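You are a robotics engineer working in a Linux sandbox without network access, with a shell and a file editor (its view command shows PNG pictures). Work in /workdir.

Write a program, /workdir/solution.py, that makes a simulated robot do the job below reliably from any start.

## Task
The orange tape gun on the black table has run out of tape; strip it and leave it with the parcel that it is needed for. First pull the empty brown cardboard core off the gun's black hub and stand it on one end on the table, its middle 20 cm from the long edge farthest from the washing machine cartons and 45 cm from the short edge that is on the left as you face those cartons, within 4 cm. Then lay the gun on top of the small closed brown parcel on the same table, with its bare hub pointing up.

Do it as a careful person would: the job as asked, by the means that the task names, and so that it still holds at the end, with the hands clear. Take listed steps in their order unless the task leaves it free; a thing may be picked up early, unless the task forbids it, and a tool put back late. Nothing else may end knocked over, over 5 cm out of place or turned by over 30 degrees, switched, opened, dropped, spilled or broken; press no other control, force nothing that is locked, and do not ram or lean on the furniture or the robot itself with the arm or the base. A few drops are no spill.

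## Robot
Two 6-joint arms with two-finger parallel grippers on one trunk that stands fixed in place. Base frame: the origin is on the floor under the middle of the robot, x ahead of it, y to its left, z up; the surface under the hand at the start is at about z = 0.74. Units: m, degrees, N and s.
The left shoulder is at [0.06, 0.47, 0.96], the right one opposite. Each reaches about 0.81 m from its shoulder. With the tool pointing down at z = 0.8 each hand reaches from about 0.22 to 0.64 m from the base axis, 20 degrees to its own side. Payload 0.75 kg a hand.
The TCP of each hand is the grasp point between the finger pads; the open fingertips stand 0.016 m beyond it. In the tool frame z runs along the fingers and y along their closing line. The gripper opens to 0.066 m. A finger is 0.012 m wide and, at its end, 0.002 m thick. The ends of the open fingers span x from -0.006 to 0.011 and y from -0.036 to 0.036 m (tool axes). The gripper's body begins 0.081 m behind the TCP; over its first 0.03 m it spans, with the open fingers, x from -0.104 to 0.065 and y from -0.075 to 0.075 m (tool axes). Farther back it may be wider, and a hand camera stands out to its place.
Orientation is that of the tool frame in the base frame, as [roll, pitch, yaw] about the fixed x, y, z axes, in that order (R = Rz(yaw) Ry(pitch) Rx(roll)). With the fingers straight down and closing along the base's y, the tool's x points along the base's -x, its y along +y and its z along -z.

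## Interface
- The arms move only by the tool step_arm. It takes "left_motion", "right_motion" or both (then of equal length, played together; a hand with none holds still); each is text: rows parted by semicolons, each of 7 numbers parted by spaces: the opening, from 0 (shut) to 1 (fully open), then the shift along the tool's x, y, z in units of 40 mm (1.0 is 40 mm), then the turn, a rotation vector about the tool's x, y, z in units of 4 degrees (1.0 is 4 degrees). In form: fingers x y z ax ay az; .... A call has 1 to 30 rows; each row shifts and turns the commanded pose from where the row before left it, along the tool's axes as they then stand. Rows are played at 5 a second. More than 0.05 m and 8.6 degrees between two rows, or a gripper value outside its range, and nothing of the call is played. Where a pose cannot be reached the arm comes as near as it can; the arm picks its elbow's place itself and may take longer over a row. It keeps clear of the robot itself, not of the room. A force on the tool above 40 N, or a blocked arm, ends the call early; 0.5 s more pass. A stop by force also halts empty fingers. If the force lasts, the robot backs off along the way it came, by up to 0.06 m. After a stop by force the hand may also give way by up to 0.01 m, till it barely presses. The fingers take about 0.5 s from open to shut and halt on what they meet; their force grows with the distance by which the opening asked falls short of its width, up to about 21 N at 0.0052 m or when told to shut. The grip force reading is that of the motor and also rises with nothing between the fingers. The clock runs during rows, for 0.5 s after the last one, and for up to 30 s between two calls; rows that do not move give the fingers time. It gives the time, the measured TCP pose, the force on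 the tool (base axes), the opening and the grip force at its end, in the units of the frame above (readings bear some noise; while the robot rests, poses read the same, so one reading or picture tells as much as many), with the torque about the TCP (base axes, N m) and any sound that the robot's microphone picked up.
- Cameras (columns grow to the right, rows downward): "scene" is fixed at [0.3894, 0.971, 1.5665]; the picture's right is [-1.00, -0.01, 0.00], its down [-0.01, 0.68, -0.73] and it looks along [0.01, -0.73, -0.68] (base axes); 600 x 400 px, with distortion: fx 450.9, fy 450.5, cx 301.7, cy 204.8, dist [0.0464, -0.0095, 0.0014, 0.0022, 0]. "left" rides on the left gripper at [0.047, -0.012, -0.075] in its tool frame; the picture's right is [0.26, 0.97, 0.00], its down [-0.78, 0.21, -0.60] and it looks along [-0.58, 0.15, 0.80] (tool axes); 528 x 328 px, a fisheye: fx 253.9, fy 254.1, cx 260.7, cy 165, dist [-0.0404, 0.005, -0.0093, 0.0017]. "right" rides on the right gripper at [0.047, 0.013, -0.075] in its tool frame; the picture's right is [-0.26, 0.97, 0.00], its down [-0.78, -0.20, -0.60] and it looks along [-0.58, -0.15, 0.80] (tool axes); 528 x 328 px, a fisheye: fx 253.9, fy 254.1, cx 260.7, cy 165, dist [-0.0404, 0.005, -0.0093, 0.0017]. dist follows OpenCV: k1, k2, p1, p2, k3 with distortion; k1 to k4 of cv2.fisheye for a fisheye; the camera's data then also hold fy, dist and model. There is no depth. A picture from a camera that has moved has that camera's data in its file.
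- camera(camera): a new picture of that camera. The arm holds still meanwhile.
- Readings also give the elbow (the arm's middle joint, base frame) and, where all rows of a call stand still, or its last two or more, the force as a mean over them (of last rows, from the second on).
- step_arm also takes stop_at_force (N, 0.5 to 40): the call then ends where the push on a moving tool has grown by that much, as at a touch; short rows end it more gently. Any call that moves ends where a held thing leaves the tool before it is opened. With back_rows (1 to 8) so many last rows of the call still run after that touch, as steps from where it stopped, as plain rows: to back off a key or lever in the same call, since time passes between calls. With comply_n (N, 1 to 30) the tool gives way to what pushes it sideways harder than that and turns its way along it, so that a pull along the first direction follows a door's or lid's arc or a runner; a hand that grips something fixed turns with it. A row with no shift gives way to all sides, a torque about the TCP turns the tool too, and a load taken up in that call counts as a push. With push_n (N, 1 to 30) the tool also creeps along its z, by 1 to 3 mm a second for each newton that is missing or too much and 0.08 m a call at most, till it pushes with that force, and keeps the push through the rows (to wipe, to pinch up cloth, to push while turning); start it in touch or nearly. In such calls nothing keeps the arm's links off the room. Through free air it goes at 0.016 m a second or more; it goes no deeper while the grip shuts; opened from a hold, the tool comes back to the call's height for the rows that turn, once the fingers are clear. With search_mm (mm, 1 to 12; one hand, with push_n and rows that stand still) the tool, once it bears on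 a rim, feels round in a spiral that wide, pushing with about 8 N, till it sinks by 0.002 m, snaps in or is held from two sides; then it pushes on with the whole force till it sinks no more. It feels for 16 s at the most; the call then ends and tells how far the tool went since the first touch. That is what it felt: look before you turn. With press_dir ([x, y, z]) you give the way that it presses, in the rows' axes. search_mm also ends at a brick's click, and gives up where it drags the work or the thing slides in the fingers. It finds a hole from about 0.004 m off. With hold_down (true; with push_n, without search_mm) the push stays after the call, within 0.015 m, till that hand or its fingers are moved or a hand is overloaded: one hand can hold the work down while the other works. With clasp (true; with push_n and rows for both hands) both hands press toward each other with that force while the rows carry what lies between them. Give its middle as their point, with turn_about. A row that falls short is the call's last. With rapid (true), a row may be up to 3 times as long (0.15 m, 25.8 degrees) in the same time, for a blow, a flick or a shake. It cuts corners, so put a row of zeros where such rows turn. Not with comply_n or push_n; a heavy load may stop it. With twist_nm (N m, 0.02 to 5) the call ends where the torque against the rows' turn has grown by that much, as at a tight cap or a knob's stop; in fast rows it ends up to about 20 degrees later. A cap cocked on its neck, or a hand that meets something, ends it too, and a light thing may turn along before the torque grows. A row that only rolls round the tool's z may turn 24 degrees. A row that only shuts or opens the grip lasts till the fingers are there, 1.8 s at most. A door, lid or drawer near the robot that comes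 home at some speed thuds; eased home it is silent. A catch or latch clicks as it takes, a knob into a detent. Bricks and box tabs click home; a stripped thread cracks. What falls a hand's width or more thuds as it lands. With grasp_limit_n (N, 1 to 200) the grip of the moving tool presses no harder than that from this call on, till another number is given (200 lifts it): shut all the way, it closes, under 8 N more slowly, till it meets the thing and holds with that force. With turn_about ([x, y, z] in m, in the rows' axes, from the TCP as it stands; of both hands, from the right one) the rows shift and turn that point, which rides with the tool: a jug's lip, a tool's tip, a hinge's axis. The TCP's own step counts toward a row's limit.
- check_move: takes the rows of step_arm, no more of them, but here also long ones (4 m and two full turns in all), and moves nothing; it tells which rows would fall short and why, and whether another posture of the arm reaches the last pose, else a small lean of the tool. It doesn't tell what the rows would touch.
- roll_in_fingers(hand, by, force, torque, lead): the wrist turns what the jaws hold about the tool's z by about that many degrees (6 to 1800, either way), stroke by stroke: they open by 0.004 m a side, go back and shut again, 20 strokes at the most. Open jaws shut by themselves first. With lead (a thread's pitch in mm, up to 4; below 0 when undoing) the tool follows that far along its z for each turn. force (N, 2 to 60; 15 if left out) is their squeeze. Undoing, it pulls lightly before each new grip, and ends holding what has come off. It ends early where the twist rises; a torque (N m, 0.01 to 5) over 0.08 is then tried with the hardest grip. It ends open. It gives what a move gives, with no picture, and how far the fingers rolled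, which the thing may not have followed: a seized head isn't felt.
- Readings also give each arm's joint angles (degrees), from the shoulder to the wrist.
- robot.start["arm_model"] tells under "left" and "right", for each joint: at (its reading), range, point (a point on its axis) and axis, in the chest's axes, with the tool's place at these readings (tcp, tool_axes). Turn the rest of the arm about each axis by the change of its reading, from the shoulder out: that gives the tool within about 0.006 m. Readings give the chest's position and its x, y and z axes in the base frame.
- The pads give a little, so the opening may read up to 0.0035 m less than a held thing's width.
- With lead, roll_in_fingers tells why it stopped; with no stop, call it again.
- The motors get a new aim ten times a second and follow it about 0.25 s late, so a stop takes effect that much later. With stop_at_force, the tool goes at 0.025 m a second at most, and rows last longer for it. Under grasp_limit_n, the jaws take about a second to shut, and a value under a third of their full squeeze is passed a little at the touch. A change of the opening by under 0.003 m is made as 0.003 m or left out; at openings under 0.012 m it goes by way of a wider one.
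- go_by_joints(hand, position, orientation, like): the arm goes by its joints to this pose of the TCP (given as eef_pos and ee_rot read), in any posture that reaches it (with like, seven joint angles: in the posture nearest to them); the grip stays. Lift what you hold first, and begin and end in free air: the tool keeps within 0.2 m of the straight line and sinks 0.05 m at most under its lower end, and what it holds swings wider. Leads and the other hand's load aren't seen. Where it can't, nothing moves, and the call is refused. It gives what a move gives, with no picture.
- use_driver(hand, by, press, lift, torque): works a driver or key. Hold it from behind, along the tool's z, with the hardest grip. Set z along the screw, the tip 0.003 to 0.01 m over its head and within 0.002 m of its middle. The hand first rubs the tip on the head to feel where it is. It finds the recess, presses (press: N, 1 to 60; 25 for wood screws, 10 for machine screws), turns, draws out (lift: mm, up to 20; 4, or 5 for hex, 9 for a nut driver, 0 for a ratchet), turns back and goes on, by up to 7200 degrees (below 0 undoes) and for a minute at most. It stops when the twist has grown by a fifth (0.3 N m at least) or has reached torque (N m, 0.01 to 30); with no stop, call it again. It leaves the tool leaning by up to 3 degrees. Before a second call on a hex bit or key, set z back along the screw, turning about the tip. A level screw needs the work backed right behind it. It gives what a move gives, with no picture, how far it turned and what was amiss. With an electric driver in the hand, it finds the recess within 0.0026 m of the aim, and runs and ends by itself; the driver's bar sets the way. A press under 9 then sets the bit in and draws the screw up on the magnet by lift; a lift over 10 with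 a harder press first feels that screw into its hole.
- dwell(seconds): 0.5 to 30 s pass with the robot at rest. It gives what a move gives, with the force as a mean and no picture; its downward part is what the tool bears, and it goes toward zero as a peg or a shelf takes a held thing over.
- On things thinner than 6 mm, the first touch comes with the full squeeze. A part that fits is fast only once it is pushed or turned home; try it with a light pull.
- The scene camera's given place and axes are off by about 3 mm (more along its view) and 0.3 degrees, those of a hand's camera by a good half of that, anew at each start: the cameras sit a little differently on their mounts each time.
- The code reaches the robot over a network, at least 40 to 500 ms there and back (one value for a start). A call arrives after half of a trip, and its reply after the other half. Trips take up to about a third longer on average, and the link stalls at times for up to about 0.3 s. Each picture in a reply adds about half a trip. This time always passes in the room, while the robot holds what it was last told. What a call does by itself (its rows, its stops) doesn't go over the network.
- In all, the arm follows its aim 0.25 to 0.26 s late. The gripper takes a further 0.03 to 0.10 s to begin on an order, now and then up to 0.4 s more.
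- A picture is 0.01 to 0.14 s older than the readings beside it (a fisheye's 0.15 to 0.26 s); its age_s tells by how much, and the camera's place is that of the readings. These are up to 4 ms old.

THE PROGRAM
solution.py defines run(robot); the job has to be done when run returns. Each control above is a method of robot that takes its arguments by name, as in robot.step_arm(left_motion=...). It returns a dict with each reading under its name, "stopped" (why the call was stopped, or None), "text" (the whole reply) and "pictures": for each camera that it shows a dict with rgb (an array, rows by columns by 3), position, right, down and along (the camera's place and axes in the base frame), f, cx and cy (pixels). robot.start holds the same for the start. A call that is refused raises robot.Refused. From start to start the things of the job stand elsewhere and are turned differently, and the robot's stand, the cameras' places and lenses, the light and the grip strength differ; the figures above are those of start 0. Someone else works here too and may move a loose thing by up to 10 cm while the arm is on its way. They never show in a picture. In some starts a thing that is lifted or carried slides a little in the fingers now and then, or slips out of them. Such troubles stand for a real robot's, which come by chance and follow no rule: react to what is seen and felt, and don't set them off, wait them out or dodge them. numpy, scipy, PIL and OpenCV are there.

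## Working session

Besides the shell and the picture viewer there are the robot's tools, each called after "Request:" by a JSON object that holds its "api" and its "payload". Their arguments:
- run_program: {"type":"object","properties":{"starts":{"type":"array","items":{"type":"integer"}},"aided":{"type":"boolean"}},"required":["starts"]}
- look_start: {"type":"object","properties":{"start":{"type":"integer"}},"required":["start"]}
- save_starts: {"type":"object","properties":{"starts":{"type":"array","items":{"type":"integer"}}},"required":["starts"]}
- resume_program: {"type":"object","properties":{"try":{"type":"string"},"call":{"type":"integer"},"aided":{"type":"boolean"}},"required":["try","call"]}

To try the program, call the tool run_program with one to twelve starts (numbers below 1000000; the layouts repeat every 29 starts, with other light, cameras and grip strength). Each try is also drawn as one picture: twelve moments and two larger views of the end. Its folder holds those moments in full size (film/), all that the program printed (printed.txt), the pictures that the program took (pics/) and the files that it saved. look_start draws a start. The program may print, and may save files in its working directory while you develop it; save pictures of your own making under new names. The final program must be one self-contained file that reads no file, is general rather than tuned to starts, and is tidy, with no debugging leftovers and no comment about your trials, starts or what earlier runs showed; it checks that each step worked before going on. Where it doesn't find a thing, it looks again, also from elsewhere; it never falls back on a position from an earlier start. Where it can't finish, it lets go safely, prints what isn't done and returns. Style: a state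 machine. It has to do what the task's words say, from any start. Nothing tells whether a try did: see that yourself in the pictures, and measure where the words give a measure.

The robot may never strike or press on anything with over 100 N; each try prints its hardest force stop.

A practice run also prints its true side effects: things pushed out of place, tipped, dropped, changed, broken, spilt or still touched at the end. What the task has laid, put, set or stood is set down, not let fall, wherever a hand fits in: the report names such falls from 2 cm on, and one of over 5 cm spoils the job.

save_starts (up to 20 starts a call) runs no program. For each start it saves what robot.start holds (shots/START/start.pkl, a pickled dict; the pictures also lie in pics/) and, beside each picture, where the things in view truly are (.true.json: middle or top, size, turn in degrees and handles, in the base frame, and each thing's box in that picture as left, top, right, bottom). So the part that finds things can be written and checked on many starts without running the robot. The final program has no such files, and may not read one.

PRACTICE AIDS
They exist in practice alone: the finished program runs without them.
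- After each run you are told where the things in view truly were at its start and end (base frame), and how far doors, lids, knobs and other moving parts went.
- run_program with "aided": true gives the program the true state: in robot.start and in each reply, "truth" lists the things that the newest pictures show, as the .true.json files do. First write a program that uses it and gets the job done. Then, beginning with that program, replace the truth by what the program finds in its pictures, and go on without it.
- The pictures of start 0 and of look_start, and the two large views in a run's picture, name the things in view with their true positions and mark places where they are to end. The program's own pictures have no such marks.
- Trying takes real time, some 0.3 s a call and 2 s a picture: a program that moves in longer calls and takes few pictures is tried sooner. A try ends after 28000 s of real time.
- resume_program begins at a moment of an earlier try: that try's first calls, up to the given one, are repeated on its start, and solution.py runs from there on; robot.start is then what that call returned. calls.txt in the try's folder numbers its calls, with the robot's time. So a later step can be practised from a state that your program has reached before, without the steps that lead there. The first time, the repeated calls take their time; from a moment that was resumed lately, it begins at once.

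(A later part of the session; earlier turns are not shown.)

```bash
cd /workdir; cat src/c_vision.py
```

```text
# ---------------------------------------------------------------- finding things in pictures

BLUR = 1.3  # in pixels: the edges of a thin line show at least this far from its middle
SHAKES = np.vstack([[0, 0, 0], np.c_[circle(0.009, 6), np.zeros(6)], np.outer([-0.008, 0.008], UP)])


class Sighting(namedtuple("Sighting", "shape pose match seen colour", defaults=[0.0])):
    """A thing's pose in a picture, and how well it fits.

    match is the share of its edges in view that lie on edges of the picture, seen that of all;
    colour is its score in the rough search.
    """

    @property
    def merit(self):
        return self.match + self.seen + self.colour

    @property
    def level(self):
        """The frame that is level where the thing rests as its shape does."""
        return self.pose * self.shape.rest.inverse()

    @property
    def righted(self):
        """The pose with its tilt taken out, about the middle of the edges that gave it."""
        return self.pose.turned(self.level.righting, self.pose.apply(self.shape.edges[:, :3].mean(axis=0)))

    @property
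    def good(self):
        return self.match > self.shape.least_match and self.seen > 0.15 and self.level.tilt < 10


def best_of(sightings):
    return max(sightings, key=lambda sighting: (sighting.good, sighting.merit))


class Picture:
    """A camera picture with its geometry and its colour cues."""

    def __init__(self, data):
        self.data = data
        axes = np.column_stack([data["right"], data["down"], data["along"]])
        self.camera = Pose(data["position"], Rotation.from_matrix(axes).as_matrix())
        self.fisheye = data.get("model") == "fisheye"
        rgb = np.asarray(data["rgb"], np.float32)
        self.light = cv2.GaussianBlur(np.sqrt(rgb @ np.float32([0.7, 0.3, 0]) / 255), (0, 0), 0.7)
        self.usable = np.zeros(self.light.shape, np.float32)
        self.usable[3:-3, 3:-3] = 1
        red, green, blue = np.moveaxis(cv2.GaussianBlur(rgb, (0, 0), 0.7) + 8, 2, 0)
        redness, yellowness = np.log(red / green), np.log(green / blue)
        warm = ramp(redness + yellowness, 0.05, 0.2)
        reddish = ramp(redness - 0.6 * yellowness, 0.04, 0.16)
        width = 15 if self.fisheye else 5
        ridge = cv2.morphologyEx(self.light, cv2.MORPH_TOPHAT, np.ones((width, width), np.uint8))
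        self.cues = {
            "warm": warm,
            "red": reddish,
            "orange": reddish * ramp(red, 60, 120),
            "tan": np.maximum(warm, 0.5) * (1 - reddish) * ramp(red, 60, 110),
            "olive": warm * ramp(redness, 0.12, 0.04) * ramp(green, 40, 70),
            "ridge": ramp(ridge, 0.02, 0.14) * (1 - reddish),
            "slate": ramp(-yellowness, -0.05, 0.22)}

    def project(self, points):
        x, y, z = np.moveaxis((points - self.camera.p) @ self.camera.R, -1, 0)
        k = self.data["dist"]
        if self.fisheye:
            r = np.hypot(x, y) + 1e-12
            theta = np.minimum(np.arctan2(r, z), 1.5)
            t = theta ** 2
            scale = theta * (1 + t * (k[0] + t * (k[1] + t * (k[2] + t * k[3])))) / r
            u, v = x * scale, y * scale
        else:
            a, b = (np.clip(c / np.maximum(z, 1e-3), -1.3, 1.3) for c in (x, y))
            t = a * a + b * b
            scale = 1 + t * (k[0] + t * (k[1] + t * k[4]))
            u = a * scale + 2 * k[2] * a * b + k[3] * (t + 2 * a * a)
            v = b * scale + 2 * k[3] * a * b + k[2] * (t + 2 * b * b)
        return np.stack([self.data["f"] * u + self.data["cx"],
                         self.data["fy"] * v + self.data["cy"]], axis=-1)

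    @staticmethod
    def sample(image, pixels):
        grid = np.atleast_2d(pixels[..., 0]), np.atleast_2d(pixels[..., 1])
        values = cv2.remap(image, *(g.astype(np.float32) for g in grid), cv2.INTER_LINEAR,
                           borderMode=cv2.BORDER_REPLICATE)
        return values.reshape(pixels.shape[:-1])

    def mask_fingers(self, tool, opening):
        """Marks as unusable what the camera's own fingers and its lens rim cover."""
        shares = np.linspace(0, 1, 12)[:, None]
        mask = np.zeros(self.usable.shape, np.uint8)
        for side in (1, -1):
            hull = tool.apply((FINGER + [0, opening / 2, 0]) * [1, side, 1])
            for a, b in itertools.combinations(hull, 2):
                line = self.project(a + shares * (b - a)).astype(np.int32)
                cv2.polylines(mask, [line], False, 1, 3)
        contours, _ = cv2.findContours(mask, cv2.RETR_EXTERNAL, cv2.CHAIN_APPROX_NONE)
        cv2.drawContours(mask, contours, -1, 1, -1)
        rows, columns = np.indices(mask.shape)
        mask[np.hypot(columns - self.data["cx"], rows - self.data["cy"]) > self.data["f"]] = 1
        self.usable[mask > 0] = 0

    def finger_contrast(self, tool, opening):
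        """For each of MOUNT_ERRORS, how well the fingertips' outline then fits the picture."""
        shares = np.linspace(0.1, 0.9, 8)[:, None]
        contrast = 0
        for side in (1, -1):
            corners = tool.apply((FINGER_OUTLINE + [0, opening / 2, 0]) * [1, side, 1])
            for a, b in zip(corners, corners[1:]):
                along = unit(self.project(b) - self.project(a))
                outward = 1.2 * side * np.array([-along[1], along[0]])
                pixels = self.project(a + shares * (b - a) + (MOUNT_ERRORS @ tool.R.T)[:, None])
                step = self.sample(self.light, pixels + outward) - self.sample(self.light, pixels - outward)
                contrast += np.tanh(step / 0.12).mean(axis=1) / 6
        return contrast

    def mask_balls(self, balls):
        """Marks as unusable what the given balls (x, y, z, radius) cover."""
        for ball in balls:
            middle = self.project(ball[:3])
            radius = np.linalg.norm(self.project(ball[:3] + self.camera.R[:, 0] * ball[3]) - middle)
            cv2.circle(self.usable, tuple(int(c) for c in middle), int(radius), 0, -1)

    def mask_thing(self, shape, pose):
        """Marks as unusable what the posts of a thing cover."""
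        self.mask_balls(pose.carry([(x, y, z, radius) for x, y, radius, top in shape.posts
                                    for z in np.linspace(radius, top, 5)]))

    def mask_polygon(self, corners):
        """Marks as unusable what a polygon with the given corners covers."""
        points = np.vstack([np.linspace(a, b, 8) for a, b in zip(corners, np.roll(corners, -1, axis=0))])
        cv2.fillPoly(self.usable, [self.project(points).astype(np.int32)], 0)

    def search(self, shape, near, reach, yaws, keep):
        """The best level poses of a shape by colour, with its middle within reach of near."""
        step = shape.grid
        probes = [(cue, points - shape.middle, weight) for cue, points, weight in shape.probes]
        pad = int(max(np.hypot(*points[:, :2].T).max() for _, points, _ in probes) / step) + 2
        nx, ny = (np.broadcast_to(reach, 2) / step).astype(int)
        xs, ys = (near[i] + step * np.arange(-n - pad, n + pad + 1) for i, n in enumerate((nx, ny)))
        maps = []
        for cue, points, weight in probes:
            plane = np.stack(np.meshgrid(xs, ys, [near[2] + points[0, 2]], indexing="ij"), -1)
            image = self.cues[cue] if shape is TABLE else self.cues[cue] * self.usable
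            values = self.sample(np.float32(image), self.project(plane[:, :, 0]))
            maps.append(cv2.GaussianBlur(values, (0, 0), 0.7) * np.float32(weight / len(points)))
        scores = np.zeros((len(yaws), 2 * nx + 1, 2 * ny + 1), np.float32)
        for score, yaw in zip(scores, yaws):
            spin = turn([0, 0, yaw])[:2, :2]
            for values, (_, points, _) in zip(maps, probes):
                for i, j in np.rint(points[:, :2] @ spin.T / step).astype(int) + pad:
                    score += values[i:i + 2 * nx + 1, j:j + 2 * ny + 1]
        found = []
        for _ in range(keep):
            k, i, j = np.unravel_index(scores.argmax(), scores.shape)
            middle = Pose.level(xs[i + pad], ys[j + pad], near[2], yaws[k])
            found.append((middle * Pose(-shape.middle) * shape.rest, scores[k, i, j]))
            scores[max(k - 1, 0):k + 2, max(i - 2, 0):i + 3, max(j - 2, 0):j + 3] = -9
        return found

    def in_view(self, shape, pose):
        """Which edge samples of a shape the camera can see."""
        points, normals, facing = shape.edges[:, :3], shape.edges[:, 3:6], shape.edges[:, 6]
        rays = pose.inverse().apply(self.camera.p) - points
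        visible = (facing * np.sum(rays * normals, axis=1) >= 0) & (rays[:, 2] > 0.005)
        for x, y, radius, top in shape.posts:
            run = rays[:, :2] * ((top - points[:, 2]) / np.maximum(rays[:, 2], 0.005))[:, None]
            to_post = [x, y] - points[:, :2]
            share = np.clip(np.sum(run * to_post, axis=1) / (np.sum(run * run, axis=1) + 1e-12), 0, 1)
            gap = np.linalg.norm(to_post - share[:, None] * run, axis=1)
            visible &= (top < points[:, 2] + 0.003) | (gap > radius)
        return visible & (self.sample(self.usable, self.project(pose.apply(points))) > 0.99)

    def find_edges(self, points, normals, tangents, reach, either_way):
        """For each sample: the picture's normal, the offset along it to an edge, and a weight."""
        pixels = self.project(points)
        along = unit(self.project(points + 1e-4 * tangents) - pixels + 1e-12)
        across = np.c_[-along[:, 1], along[:, 0]]
        across *= np.sign(np.sum((self.project(points + 1e-4 * normals) - pixels) * across, 1))[:, None]
        offsets = np.arange(-np.ceil(reach) - 1, np.ceil(reach) + 1.1, 0.5)
        lines = pixels[:, None] + offsets[:, None] * across[:, None]
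        profile = sum(self.sample(self.light, lines + k * along[:, None]) for k in (-1, 0, 1)) / 3
        slope = profile[:, 2:] - profile[:, :-2]
        slope = np.where(either_way[:, None], np.abs(slope), slope)
        before, peak, after, offsets = slope[:, :-2], slope[:, 1:-1], slope[:, 2:], offsets[2:-2]
        merit = np.minimum(peak, 0.08) * np.exp(-(offsets / reach) ** 2)
        merit *= (peak >= before) & (peak >= after) & (self.sample(self.usable, lines[:, 2:-2]) > 0.9)
        best = np.arange(len(points)), merit.argmax(axis=1)
        bend = np.minimum(before[best] - 2 * peak[best] + after[best], -1e-6)
        offset = offsets[best[1]] + np.clip(0.25 * (before[best] - after[best]) / bend, -0.25, 0.25)
        return across, offset, ramp(peak[best], 0.01, 0.04) * (merit[best] > 0)

    def fit(self, shape, pose, reach, height_error, tilt_error):
        """Moves a pose till the shape's edges, sought within reach, lie on those of the picture."""
        first = pose
        pivot = shape.middle + UP * shape.edges[:, 2].mean()
        prior = 1 / np.array([0.03, 0.03, height_error, *np.radians([tilt_error, tilt_error, 20])]) ** 2
        widest = reach * self.data["f"] / np.linalg.norm(pose.apply(pivot) - self.camera.p)
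        for pixels in np.geomspace(max(widest, 2.0), 1.5, 9):
            edges = shape.edges[self.in_view(shape, pose)]
            if len(edges) < 12:
                return Sighting(shape, pose, 0.0, 0.0)
            points, normals = pose.apply(edges[:, :3]), edges[:, 3:6] @ pose.R.T
            tangents = np.cross(normals, pose.R[:, 2])
            across, offset, weight = self.find_edges(points, normals, tangents, pixels, edges[:, 7] > 0)
            pull = np.stack([np.sum((self.project(points + 1e-4 * axis) - self.project(points)) * across, 1)
                             for axis in np.eye(3)], axis=1) / 1e-4
            offset += np.maximum(BLUR - np.sum(pull * normals, axis=1) * edges[:, 8] / 2, 0)
            middle = pose.apply(pivot)
            jacobian = np.c_[pull, np.cross(points - middle, pull)]
            so_far = np.r_[middle - first.apply(pivot), np.radians(turn_vector(pose.R @ first.R.T))]
            change = np.zeros(6)
            for _ in range(3):
                trust = 0.25 * weight / (1 + ((offset - jacobian @ change) / (0.35 * pixels)) ** 2)
                normal = jacobian.T @ (jacobian * trust[:, None]) + np.diag(prior)
                change = np.linalg.solve(normal, jacobian.T @ (trust * offset) - prior * so_far)
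            pose = pose.turned(turn(np.degrees(change[3:])), middle).shifted(change[:3])
        hits = np.sum(weight * ramp(np.abs(offset - jacobian @ change), 1.5, 0.7))
        return Sighting(shape, pose, hits / len(edges), hits / len(shape.edges))

    def refine(self, shape, pose, tilt_error=4.0):
        """A rough fit and a fine one; a hand's camera may be off in height and tilt."""
        errors = (0.012, tilt_error) if self.fisheye else (1e-4, 0.01)
        rough = self.fit(shape, pose, max(2 * shape.grid, 0.01 if self.fisheye else 0.008), *errors)
        return self.fit(shape, rough.pose, max(shape.grid, 0.004 * self.fisheye), *errors)

    def track(self, shape, pose, tilt_error):
        """The best sighting of a thing from a pose that is nearly right, and from around it."""
        return best_of(self.refine(shape, pose.shifted(shake), tilt_error) for shake in SHAKES)

    def locate(self, shape, near, reach, yaws=None):
        """The best sighting of a thing that rests at the height of near, within reach of it."""
        candidates = self.search(shape, near, reach, shape.yaws if yaws is None else yaws, keep=6)
        best = best_of(self.refine(shape, pose)._replace(colour=score) for pose, score in candidates)
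        if self.fisheye and best.match < 0.8:
            pose, score = candidates[0]
            best = best_of([best, self.track(shape, pose, 4.0)._replace(colour=score)])
        return best

    def relocate(self, shape, pose, reach):
        """The sighting of a thing where it was, unless it fits clearly better within reach of there."""
        same, found = self.refine(shape, pose), self.locate(shape, pose.p, reach)
        return found if found.match > same.match + 0.15 else same

    def grounded(self, sighting, height):
        """The level frame of a sighting, set upright and slid along the view to the given height."""
        level = sighting.level.turned(sighting.level.righting, self.camera.p)
        ray = level.p - self.camera.p
        return level.shifted(ray * (height - level.p[2]) / ray[2])
```

```bash
cd /workdir; cat src/d_arm.py src/e_plan.py
```

```text
# ---------------------------------------------------------------- the arms

UPPER_ARM, FOREARM, HAND, ELBOW_BEND = 0.3059, 0.300, 0.1998, 11.31
FULL_OPENING = 0.066
FINGERTIP = np.array([0.0045, 0.0, 0.016])
# The joint angles to keep within. They leave out the stretched elbow and the straight wrist.
JOINT_RANGE = np.array([[-150, -90, 33, -130, 8, -160], [150, 67, 170, 130, 121, 160]])
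JOINT_MARGIN = np.array([8, 4, 9, 12, 6, 15])
# A joint comes to rest short of its command by its lag, counted from a sagging middle.
REST_MIDDLE = np.array([0.0, 1.16, 0.42, 0.0, 0.0, 0.0])
LAG = np.array([0.18, 1.06, 0.50, 0.22, 0.27, 0.23])
# Where the left hand looks over the table; at the first of them it is out of the way.
LOOKOUTS = [(0.22, 0.22), (0.24, 0.02), (0.34, 0.10), (0.44, 0.28), (0.30, 0.42)]

# Balls (x, y, z, radius) that fill the hand; for a finger, y counts outward from its pad.
FINGER_BALLS = np.array([(4, 3, 9, 6), (2, 8, -5, 11), (11, 13, -25, 14), (-11, 13, -25, 14),
                         (0, 20, -52, 22)]) * MM
BODY_BALLS = np.array([(0, -48, -85, 28), (0, 0, -85, 30), (0, 48, -85, 28), (48, 0, -88, 22),
                       (-45, 0, -112, 20), (-80, 0, -108, 30), (0, 0, -130, 35), (0, 0, -165, 35),
                       (0, 0, -200, 38)]) * MM


def hand_balls(tool, opening):
    finger = FINGER_BALLS + [0, opening / 2, 0, 0]
    return tool.carry(np.vstack([finger, finger * [1, -1, 1, 1], BODY_BALLS]))


def fingertips_at(point, down, closing):
    """The tool pose that has the fingertips at point, with the given z and y axes."""
    axes = np.column_stack([np.cross(closing, down), closing, down])
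    return Pose(point - axes @ FINGERTIP, axes)


def link_axes(heading, pitch):
    """A turn about z, then one about the turned y."""
    (ch, sh), (cp, sp) = ((math.cos(a), math.sin(a)) for a in map(math.radians, (heading, pitch)))
    return np.array([[ch * cp, -sh, ch * sp], [sh * cp, ch, sh * sp], [-sp, 0, cp]])


def angle_of(y, x):
    return math.degrees(math.atan2(y, x))


def joint_strain(joints):
    """Near 0 for an easy posture, and 1 or more for one that is out of reach."""
    slack = np.minimum(joints - JOINT_RANGE[0], JOINT_RANGE[1] - joints)
    return np.exp(-slack / JOINT_MARGIN).sum()


def binds(joints, step):
    """Whether the friction of shoulder and elbow adds up to nearly the force that stops a move."""
    return step[1] * step[2] < 0 and joints[2] < (70 if step[2] > 0 else 50)


class Setback(Exception):
    """A step has not gone as planned."""


class Arm:
    """One arm: its kinematics, and moves that make up for the play in its joints."""

    def __init__(self, robot, side, readings):
        self.robot, self.side, self.readings = robot, side, readings
        outward = 1 if side == "left" else -1
        self.shoulder = np.array([0.06, 0.47 * outward, 0.96])
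        self.lookouts = [Pose([x, y * outward, 1.02], np.diag([-1, 1, -1])) for x, y in LOOKOUTS]
        self.parked = self.lookouts[0]
        self.lean = np.eye(3)  # turns the tool's axes as read into its axes as seen
        self.heading = np.zeros(6)  # the way that each joint has last moved
        self.opening = FULL_OPENING
        self.mount_votes = -np.sum((MOUNT_ERRORS / 0.025) ** 2, axis=1)
        self.picture(robot.start)

    @property
    def tool(self):
        axes = Rotation.from_euler("xyz", self.readings[self.side + "_ee_rot"], degrees=True)
        return Pose(self.readings[self.side + "_eef_pos"], self.lean @ axes.as_matrix())

    @property
    def width(self):
        return self.readings[self.side + "_width"]

    def picture(self, reply=None):
        """A picture of the hand's camera, whose place is set right by where it shows the fingers."""
        picture = Picture((reply or self.robot.camera(camera=self.side))["pictures"][self.side])
        tool = self.tool
        picture.camera = picture.camera.turned(self.lean, tool.p)
        if self.width > 0.9 * FULL_OPENING:
            self.mount_votes += picture.finger_contrast(tool, self.width)
        picture.camera = picture.camera.shifted(-tool.R @ MOUNT_ERRORS[self.mount_votes.argmax()])
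        picture.mask_fingers(tool, self.width)
        return picture

    def joints(self, tool):
        """The joint angles for a tool pose, with the elbow up and the wrist bent down."""
        axes = self.lean.T @ tool.R
        x, y, z = tool.p - HAND * axes[:, 2] - self.shoulder
        span = math.hypot(x, y, z)
        heading, slope = angle_of(y, x), angle_of(math.hypot(x, y), z)
        upper, lower = (math.degrees(math.acos(min((a * a + span * span - b * b) / (2 * a * span), 1)))
                        for a, b in ((UPPER_ARM, FOREARM), (FOREARM, UPPER_ARM)))
        wrist = link_axes(heading, slope + lower).T @ axes
        return np.array([heading, slope - upper - ELBOW_BEND, upper + lower + ELBOW_BEND,
                         angle_of(wrist[1, 2], wrist[0, 2]),
                         angle_of(math.hypot(wrist[0, 2], wrist[1, 2]), wrist[2, 2]),
                         angle_of(wrist[2, 1], -wrist[2, 0])])

    def links(self, joints):
        """The elbow, the wrist and the tool's pose at the given joint angles."""
        forearm = link_axes(joints[0], joints[1] + joints[2])
        elbow = self.shoulder + UPPER_ARM * link_axes(joints[0], joints[1] + ELBOW_BEND)[:, 2]
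        wrist = elbow + FOREARM * forearm[:, 2]
        axes = forearm @ link_axes(joints[3], joints[4]) @ link_axes(joints[5], 0)
        return elbow, wrist, Pose(wrist + HAND * axes[:, 2], self.lean @ axes)

    def strain(self, tool):
        return joint_strain(self.joints(tool))

    def balls(self, joints=None):
        """Balls that fill the hand and the forearm."""
        elbow, wrist, tool = self.links(self.joints(self.tool) if joints is None else joints)
        forearm = np.c_[np.linspace(elbow, wrist, 6)[:-1], np.full(5, 0.04)]
        return np.vstack([hand_balls(tool, self.width), forearm])

    def play(self, rows, **options):
        for first in range(0, len(rows), 30):
            text = ";".join(" ".join(f"{value:.4f}" for value in [self.opening / FULL_OPENING, *row])
                            for row in rows[first:first + 30])
            self.readings.update(self.robot.step_arm(**{self.side + "_motion": text}, **options))
            if self.readings["stopped"]:
                self.heading = np.sign(REST_MIDDLE)
                raise Setback(self.readings["stopped"])

    def stairs(self, path):
        """Where shoulder and elbow would bind, has both lift the hand and then both lower it."""
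        eased = [self.joints(self.tool)]
        for joints in path:
            if binds(joints, joints - eased[-1]):
                lifted = np.r_[joints[0], np.minimum(eased[-1], joints)[1:3] - 0.15, joints[3:]]
                _, wrist, tool = self.links(joints)
                eased += [self.joints(tool.shifted(self.links(lifted)[1] - wrist))] * 2 + [joints]
            eased.append(joints)
        return eased[1:]

    def follow(self, path):
        """Moves through joint angles, leading each joint by what it lags in its direction."""
        anchor = self.joints(self.tool)
        command = self.links(anchor - REST_MIDDLE + self.heading * LAG)[2]
        rows = []
        for joints in path:
            step = np.where(np.abs(joints - anchor) > 0.08, joints - anchor, 0)
            anchor = anchor + step
            self.heading = np.where(step, np.sign(step), self.heading)
            if binds(joints, self.heading) and step[1:3].any():
                self.heading[1:3] = np.sign(step[1:3])
            start, end = command, self.links(joints - REST_MIDDLE + self.heading * LAG)[2]
            count = int(max(start.distance(end) / 0.045, start.angle(end) / 8, abs(step[2]) / 2.5)) + 1
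            for share in np.arange(1, count + 1) / count:
                target = start.toward(end, share)
                axes = self.lean.T @ command.R
                rows.append(np.r_[(target.p - command.p) @ axes / 0.04,
                                  turn_vector(command.R.T @ target.R) / 4])
                command = target
        self.play(rows)

    def line(self, *targets, pace=0.02):
        """Joint angles that take the tool on straight lines through the targets, pace at a time."""
        path, start = [], self.tool
        for end in targets:
            count = max(2, int(max(start.distance(end) / pace, start.angle(end) / 5)) + 1)
            path += [self.joints(start.toward(end, share)) for share in np.arange(1, count + 1) / count]
            start = end
        return path

    def arc(self, *targets):
        """Joint angles that take the tool through the targets with all joints turning evenly."""
        path, tool = [], self.tool
        for target in targets:
            start, end = self.joints(tool), self.joints(target)
            count = int(max(tool.distance(target) / 0.03, np.abs(end - start).max() / 7)) + 1
            path += list(np.linspace(start, end, count + 1)[1:])
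            tool = target
        return path

    def move(self, *targets, pace=0.02):
        self.follow(self.stairs(self.line(*targets, pace=pace)))

    def settle(self, target, within=0.002):
        """Moves through free air to the target and makes up for what is left."""
        for _ in range(3):
            self.move(target, pace=0.012)
            if self.tool.distance(target) < within:
                return

    def lower(self, target, up=UP):
        """Comes down to the target, or to what is in the way, without pressing hard."""
        self.move(target, pace=0.005)
        for _ in range(3):
            height = (self.tool.p - target.p) @ up
            step = min(height, 0.004)
            if step < 0.001:
                return
            self.move(target.shifted((height - step) * up))
            if height - (self.tool.p - target.p) @ up < 0.3 * step:
                return

    def sink(self):
        """Goes straight down till something bears what the hand holds."""
        for _ in range(30):
            height = self.tool.p[2]
            self.move(self.tool.raised(-0.008))
            if height - self.tool.p[2] < 0.003:
                return

    def set_opening(self, opening):
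        self.opening = opening
        self.play([np.zeros(6)] * 2)

    def press_down(self, force):
        """Presses straight down, and keeps the push till this hand moves again."""
        down = (-UP @ self.tool.R).tolist()
        self.play([np.zeros(6)] * 15, push_n=force, press_dir=down, hold_down=True)


# ---------------------------------------------------------------- grips and where they fit

WALL_OPENING, RIM_OPENING = 0.034, 0.015
GUN_SEAT = np.array([0.065, -0.035, 0.0])  # the point of the gun that goes on the parcel's middle
GUN_TRAIL = 0.115  # a gun that is drawn by its hub follows like a trailer of this length
HOVER, CARRY_HEIGHT, LAY_HEIGHT, PULL_HEIGHT = 0.075, 0.022, 0.035, 0.107
GUN_BALLS = LOADED_GUN.posts[:, [0, 1, 2, 2]]
CORE_BALLS = np.c_[circle(0.034, 12), np.full((12, 2), 0.009)]
OTHER_END = Pose([0, 0, CORE_HEIGHT], turn([0, 180, 0]))


def wall_grip(lean, sign):
    """Across the wall between hub and handle, leaning along it; in the gun's frame."""
    along = -0.034 + 0.016 * ramp(lean, 0, 60)
    return fingertips_at(np.array([0.0835 - 0.1 * along, along, 0.059]),
                         turn(WALL_NORMAL * lean) @ -UP, -sign * WALL_NORMAL)


def rim_grip(bearing, sign, lean=0):
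    """Across the core's wall from above, leaning along the rim; in the core's frame."""
    outward = turn([0, 0, bearing])[:, 0]
    return fingertips_at(outward * CORE_RADIUS + UP * (CORE_HEIGHT - 0.009),
                         turn(outward * sign * lean) @ -UP, sign * outward)


def pin_grip(bearing, lean, facing):
    """Shut fingers on the gun's top plate, leaning toward a bearing; in the gun's frame."""
    axes = turn(turn([0, 0, bearing])[:, 1] * lean) @ turn([0, 0, facing]) @ np.diag([1, -1, -1])
    return fingertips_at(np.array([0.031, -0.092, 0.088]), axes[:, 2], axes[:, 1])


def least(options):
    """The option of the least risk; each option is a tuple that begins with its risk."""
    return min(options, key=lambda option: option[0])


def closeness(gap):
    """Near 0 for a wide gap, and 1 or more for one that is too narrow."""
    return math.exp(min((0.004 - gap) / 0.011, 50))


def ball_gap(some, others):
    distances = np.linalg.norm(some[:, None, :3] - others[:, :3], axis=2)
    return (distances - some[:, 3:] - others[:, 3]).min()


def box_gap(balls, box, size):
    """The gap between balls and a box that stands on the given pose."""
    beyond = np.abs((balls[:, :3] - box.p) @ box.R - UP * size[2] / 2) - np.divide(size, 2)
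    outside = np.linalg.norm(np.maximum(beyond, 0), axis=1)
    inside = np.minimum(beyond[:, :2].max(axis=1), 0) * (beyond[:, 2] < 0)
    return (outside + inside - balls[:, 3]).min()


def post_gap(balls, posts, pose):
    """The gap between balls and the posts of a thing at the given pose."""
    points = (balls[:, :3] - pose.p) @ pose.R
    aside = np.hypot(points[:, :1] - posts[:, 0], points[:, 1:2] - posts[:, 1]) - posts[:, 2]
    above = points[:, 2:] - posts[:, 3]
    distances = np.where(above > 0, np.hypot(np.maximum(aside, 0), above), aside)
    return (distances - balls[:, 3:]).min()


class Layout:
    """Where the things are, and how the hands can best go about each step among them.

    Each choice comes with a risk, from near 0 when there is room to 1 or more when it is tight.
    """

    SHIFT_GRIPS = [wall_grip(lean, 1) for lean in (0, 10, 20, 30)]
    LIFT_GRIPS = [wall_grip(-lean, -1) for lean in (0, 15, 25, 35, 45, 52)]
    PULL_GRIPS = [rim_grip(bearing, sign) for bearing in (45, 90, 135, 180) for sign in (1, -1)]
    RIM_GRIPS = [rim_grip(bearing, 1, lean) for bearing in range(0, 360, 30) for lean in (0, -20, -35)]
    SIDE_GRIPS = [rim_grip(bearing, sign, lean) for bearing in (75, 105, 255, 285) for sign in (1, -1)
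                  for lean in (-55, -45, 45, 55)]
    PIN_GRIPS = [pin_grip(bearing, lean, facing) for bearing in (-90, -135) for lean in (20, 35)
                 for facing in (180, 225, 270)]

    def __init__(self, left, right):
        self.left, self.right = left, right
        self.table = self.parcel = self.roll = self.gun = None
        self.seat = CORE_SEAT  # the core's height on the hub, or None once it is off
        self.core = None  # the core's pose while it is on the table
        self.core_stood = self.gun_laid = False
        self.crowding = np.array([[closeness(min(
            ball_gap(hand_balls(pin, 0), hand_balls(grip.raised(CORE_SEAT + rise), RIM_OPENING))
            for rise in (0, 0.04, 0.08, 0.12))) for grip in self.PULL_GRIPS] for pin in self.PIN_GRIPS])

    @property
    def goal(self):
        return self.table * Pose([GOAL_FROM_NEAR_EDGE - TABLE_SIZE[0] / 2,
                                  TABLE_SIZE[1] / 2 - GOAL_FROM_LEFT_EDGE, 0])

    @property
    def lid(self):
        return self.parcel.raised(PARCEL_SIZE[2])

    def inset(self, point):
        """How far a point lies within the edges of the parcel's top, seen from above."""
        return (np.divide(PARCEL_SIZE[:2], 2) - np.abs(self.lid.inverse().apply(point)[:2])).min()

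    @property
    def gun_on_parcel(self):
        return self.gun.p[2] > self.lid.p[2] - 0.04

    def gap(self, balls, gun=None, core=None):
        """The gap from balls to the parcel, the roll, the robot's stand, and a gun or core if given."""
        front = max(0.18, self.table.p[0] - TABLE_SIZE[0] / 2)
        gaps = [box_gap(balls, self.parcel, PARCEL_SIZE),
                box_gap(balls, Pose([0, 0, TABLE_Z]), (2 * front, 1.3, 0.095))]
        for shape, pose in ((ROLL, self.roll), (BARE_GUN, gun), (CORE, core)):
            if pose:
                gaps.append(post_gap(balls, shape.posts, pose))
        return min(gaps)

    def risk(self, arm, tool, opening, rise, **others):
        """Of a hand's being at a pose, and of its coming down there from rise above it."""
        strain = max(arm.strain(tool), arm.strain(tool.raised(rise)))
        if strain > 10:
            return strain
        balls = hand_balls(tool, opening)
        over_table = (balls[:, 2] - balls[:, 3]).min() - self.table.p[2]
        return strain + closeness(min(over_table, self.gap(balls, **others)))

    def plan_rim_grip(self, arm, core, gun=None):
        """The risk, the core's pose with the end to take as its top, and the grip on that rim."""
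        ends, grips = ([core], self.RIM_GRIPS) if core.tilt < 45 else ([core, core * OTHER_END], self.SIDE_GRIPS)
        return least((max(self.risk(arm, end * grip.raised(back), RIM_OPENING, 0.04, gun=gun)
                          for back in (0, HOVER)) + 0.005 * (180 - grip.tilt), end, grip)
                     for end in ends for grip in grips)

    def plan_pull(self, gun):
        """The risk, the right hand's pin on the gun and the left hand's grip on the core."""
        core = gun.raised(self.seat)
        grips = np.array([self.risk(self.left, core * grip, RIM_OPENING, PULL_HEIGHT - self.seat)
                          for grip in self.PULL_GRIPS])
        pins = np.array([self.risk(self.right, gun * pin, 0, HOVER) for pin in self.PIN_GRIPS])
        risks = pins[:, None] + grips + self.crowding
        i, j = np.unravel_index(risks.argmin(), risks.shape)
        return risks[i, j], self.PIN_GRIPS[i], self.PULL_GRIPS[j]

    def plan_core_place(self, gun):
        """The risk and the place for the core: on its goal, or beside it if that is tight."""
        offsets = [np.zeros(2), *circle(0.01, 8), *circle(0.02, 12), *circle(0.028, 12)]
        places = (self.goal.shifted([*offset, 0]) for offset in offsets)
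        return least((closeness(self.gap(place.carry(CORE_BALLS), gun=gun))
                      + (place.distance(self.goal) / 0.033) ** 2, place) for place in places)

    def plan_stand(self, arm, place, grip):
        """The risk and the tool's pose for standing the core on its place, held by grip."""
        tools = (place * Pose.level(0, 0, 0, yaw) * grip for yaw in range(0, 360, 20))
        return least((self.risk(arm, tool, WALL_OPENING, HOVER, gun=self.gun)
                      + arm.tool.angle(tool) / 2000, tool) for tool in tools)

    def plan_take_core(self):
        """The risk, the arm, the core's pose and the grip for taking the core from the table."""
        _, place = self.plan_core_place(self.gun)
        options = []
        for arm in (self.left, self.right):
            risk, core, grip = self.plan_rim_grip(arm, self.core, self.gun)
            options.append((risk + self.plan_stand(arm, place, grip)[0], arm, core, grip))
        return least(options)

    def plan_lay(self, grip):
        """The risk and the gun's pose on the parcel, for the left hand with the given grip."""
        away = unit((self.lid.p - self.left.shoulder) * [1, 1, 0])
        options = []
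        for short, swing in itertools.product(np.arange(0, 0.1, 0.015), (-30, -15, 0, 15, 30)):
            middle = self.lid.p - short * away
            gun = Pose.level(*middle, angle_of(away[1], away[0]) + 84 + swing) * Pose(-GUN_SEAT)
            strain = max(self.left.strain((gun * grip).raised(rise)) for rise in (0, LAY_HEIGHT))
            options.append((strain + math.exp((0.03 - self.inset(middle)) / 0.018) + 2 * short, gun))
        return least(options)

    def lay_risks(self):
        return [self.plan_lay(grip)[0] for grip in self.LIFT_GRIPS]

    def plan_lift(self, gun, core, lay_risks):
        """The risk and the left hand's grip for lifting the gun onto the parcel."""
        rise = max(self.lid.p[2] + LAY_HEIGHT - gun.p[2], HOVER)
        return least((self.risk(self.left, gun * grip, WALL_OPENING, rise, core=core) + lay_risk, grip)
                     for grip, lay_risk in zip(self.LIFT_GRIPS, lay_risks))

    def plan_shift(self, spot):
        """The risk, the right hand's grip and the gun's way for moving the gun to a spot."""
        corner = Pose([spot.p[0], self.gun.p[1], spot.p[2]], spot.R)
        ways = []
        for way in ([spot], [corner, spot]):
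            poses = [a.toward(b, share) for a, b in zip([self.gun] + way, way) for share in (0.2, 0.4, 0.6, 0.8)]
            gap = min(self.gap(pose.carry(GUN_BALLS), core=self.core) for pose in poses)
            ways.append((closeness(gap) + 0.02 * len(way), way))
        way_risk, way = least(ways)
        risk, grip = least((sum(self.risk(self.right, pose * grip, WALL_OPENING, HOVER, core=self.core)
                                for pose in [self.gun] + way), grip) for grip in self.SHIFT_GRIPS)
        return risk + way_risk, grip, way

    def shift_grip_risk(self, gun):
        return min(self.risk(self.right, gun * grip, WALL_OPENING, HOVER) for grip in self.SHIFT_GRIPS)

    def plan_draw(self, grip):
        """The risk and the shift for drawing the gun by its core till the right hand reaches its wall."""
        options = []
        for length, bearing in itertools.product(np.arange(0.05, 0.22, 0.02), range(120, 241, 10)):
            step, gun, gap = turn([0, 0, bearing])[:, 0] * length / 5, self.gun, np.inf
            for _ in range(5):
                swing = np.cross(step, gun.R @ unit(GUN_SEAT))[2] / GUN_TRAIL
                gun = Pose(gun.p + step, turn(UP * math.degrees(swing)) @ gun.R)
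                gap = min(gap, self.gap(gun.carry(GUN_BALLS)))
            hand = self.risk(self.right, Pose(gun.p, self.gun.R).raised(self.seat) * grip, RIM_OPENING, HOVER)
            options.append((closeness(gap - 0.01) + hand + self.shift_grip_risk(gun) + 0.5 * length, 5 * step))
        return least(options)

    def spot_risk(self, spot, lay_risks, limit=np.inf):
        """The risk of the steps that are left, with the gun on a spot; reckoned only up to limit."""
        risk, core = (0, self.core) if self.core_stood else self.plan_core_place(spot)
        if self.seat is not None and risk < limit:
            risk += self.plan_pull(spot)[0]
        return risk + (self.plan_lift(spot, core, lay_risks)[0] if risk < limit else 0)

    def plan_spot(self):
        """The risk, the grip and the way for moving the gun to the best spot for what is left."""
        lay_risks = self.lay_risks()
        best = (np.inf, None, None)
        for x, y, yaw in itertools.product(np.arange(0.25, 0.48, 0.02), np.arange(-0.14, 0.17, 0.02),
                                           range(-60, 61, 15)):
            spot = Pose.level(x, y, self.table.p[2], yaw)
            risk = closeness(self.gap(spot.carry(GUN_BALLS), core=self.core or self.goal) - 0.005)
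            risk += 0.2 * spot.distance(self.gun) + spot.angle(self.gun) / 2000
            if risk < min(best[0], 2):
                risk += self.spot_risk(spot, lay_risks, min(best[0], 3) - risk)
            if risk < min(best[0], 3):
                shift_risk, grip, way = self.plan_shift(spot)
                best = least([best, (risk + shift_risk, grip, way)])
        return best
```

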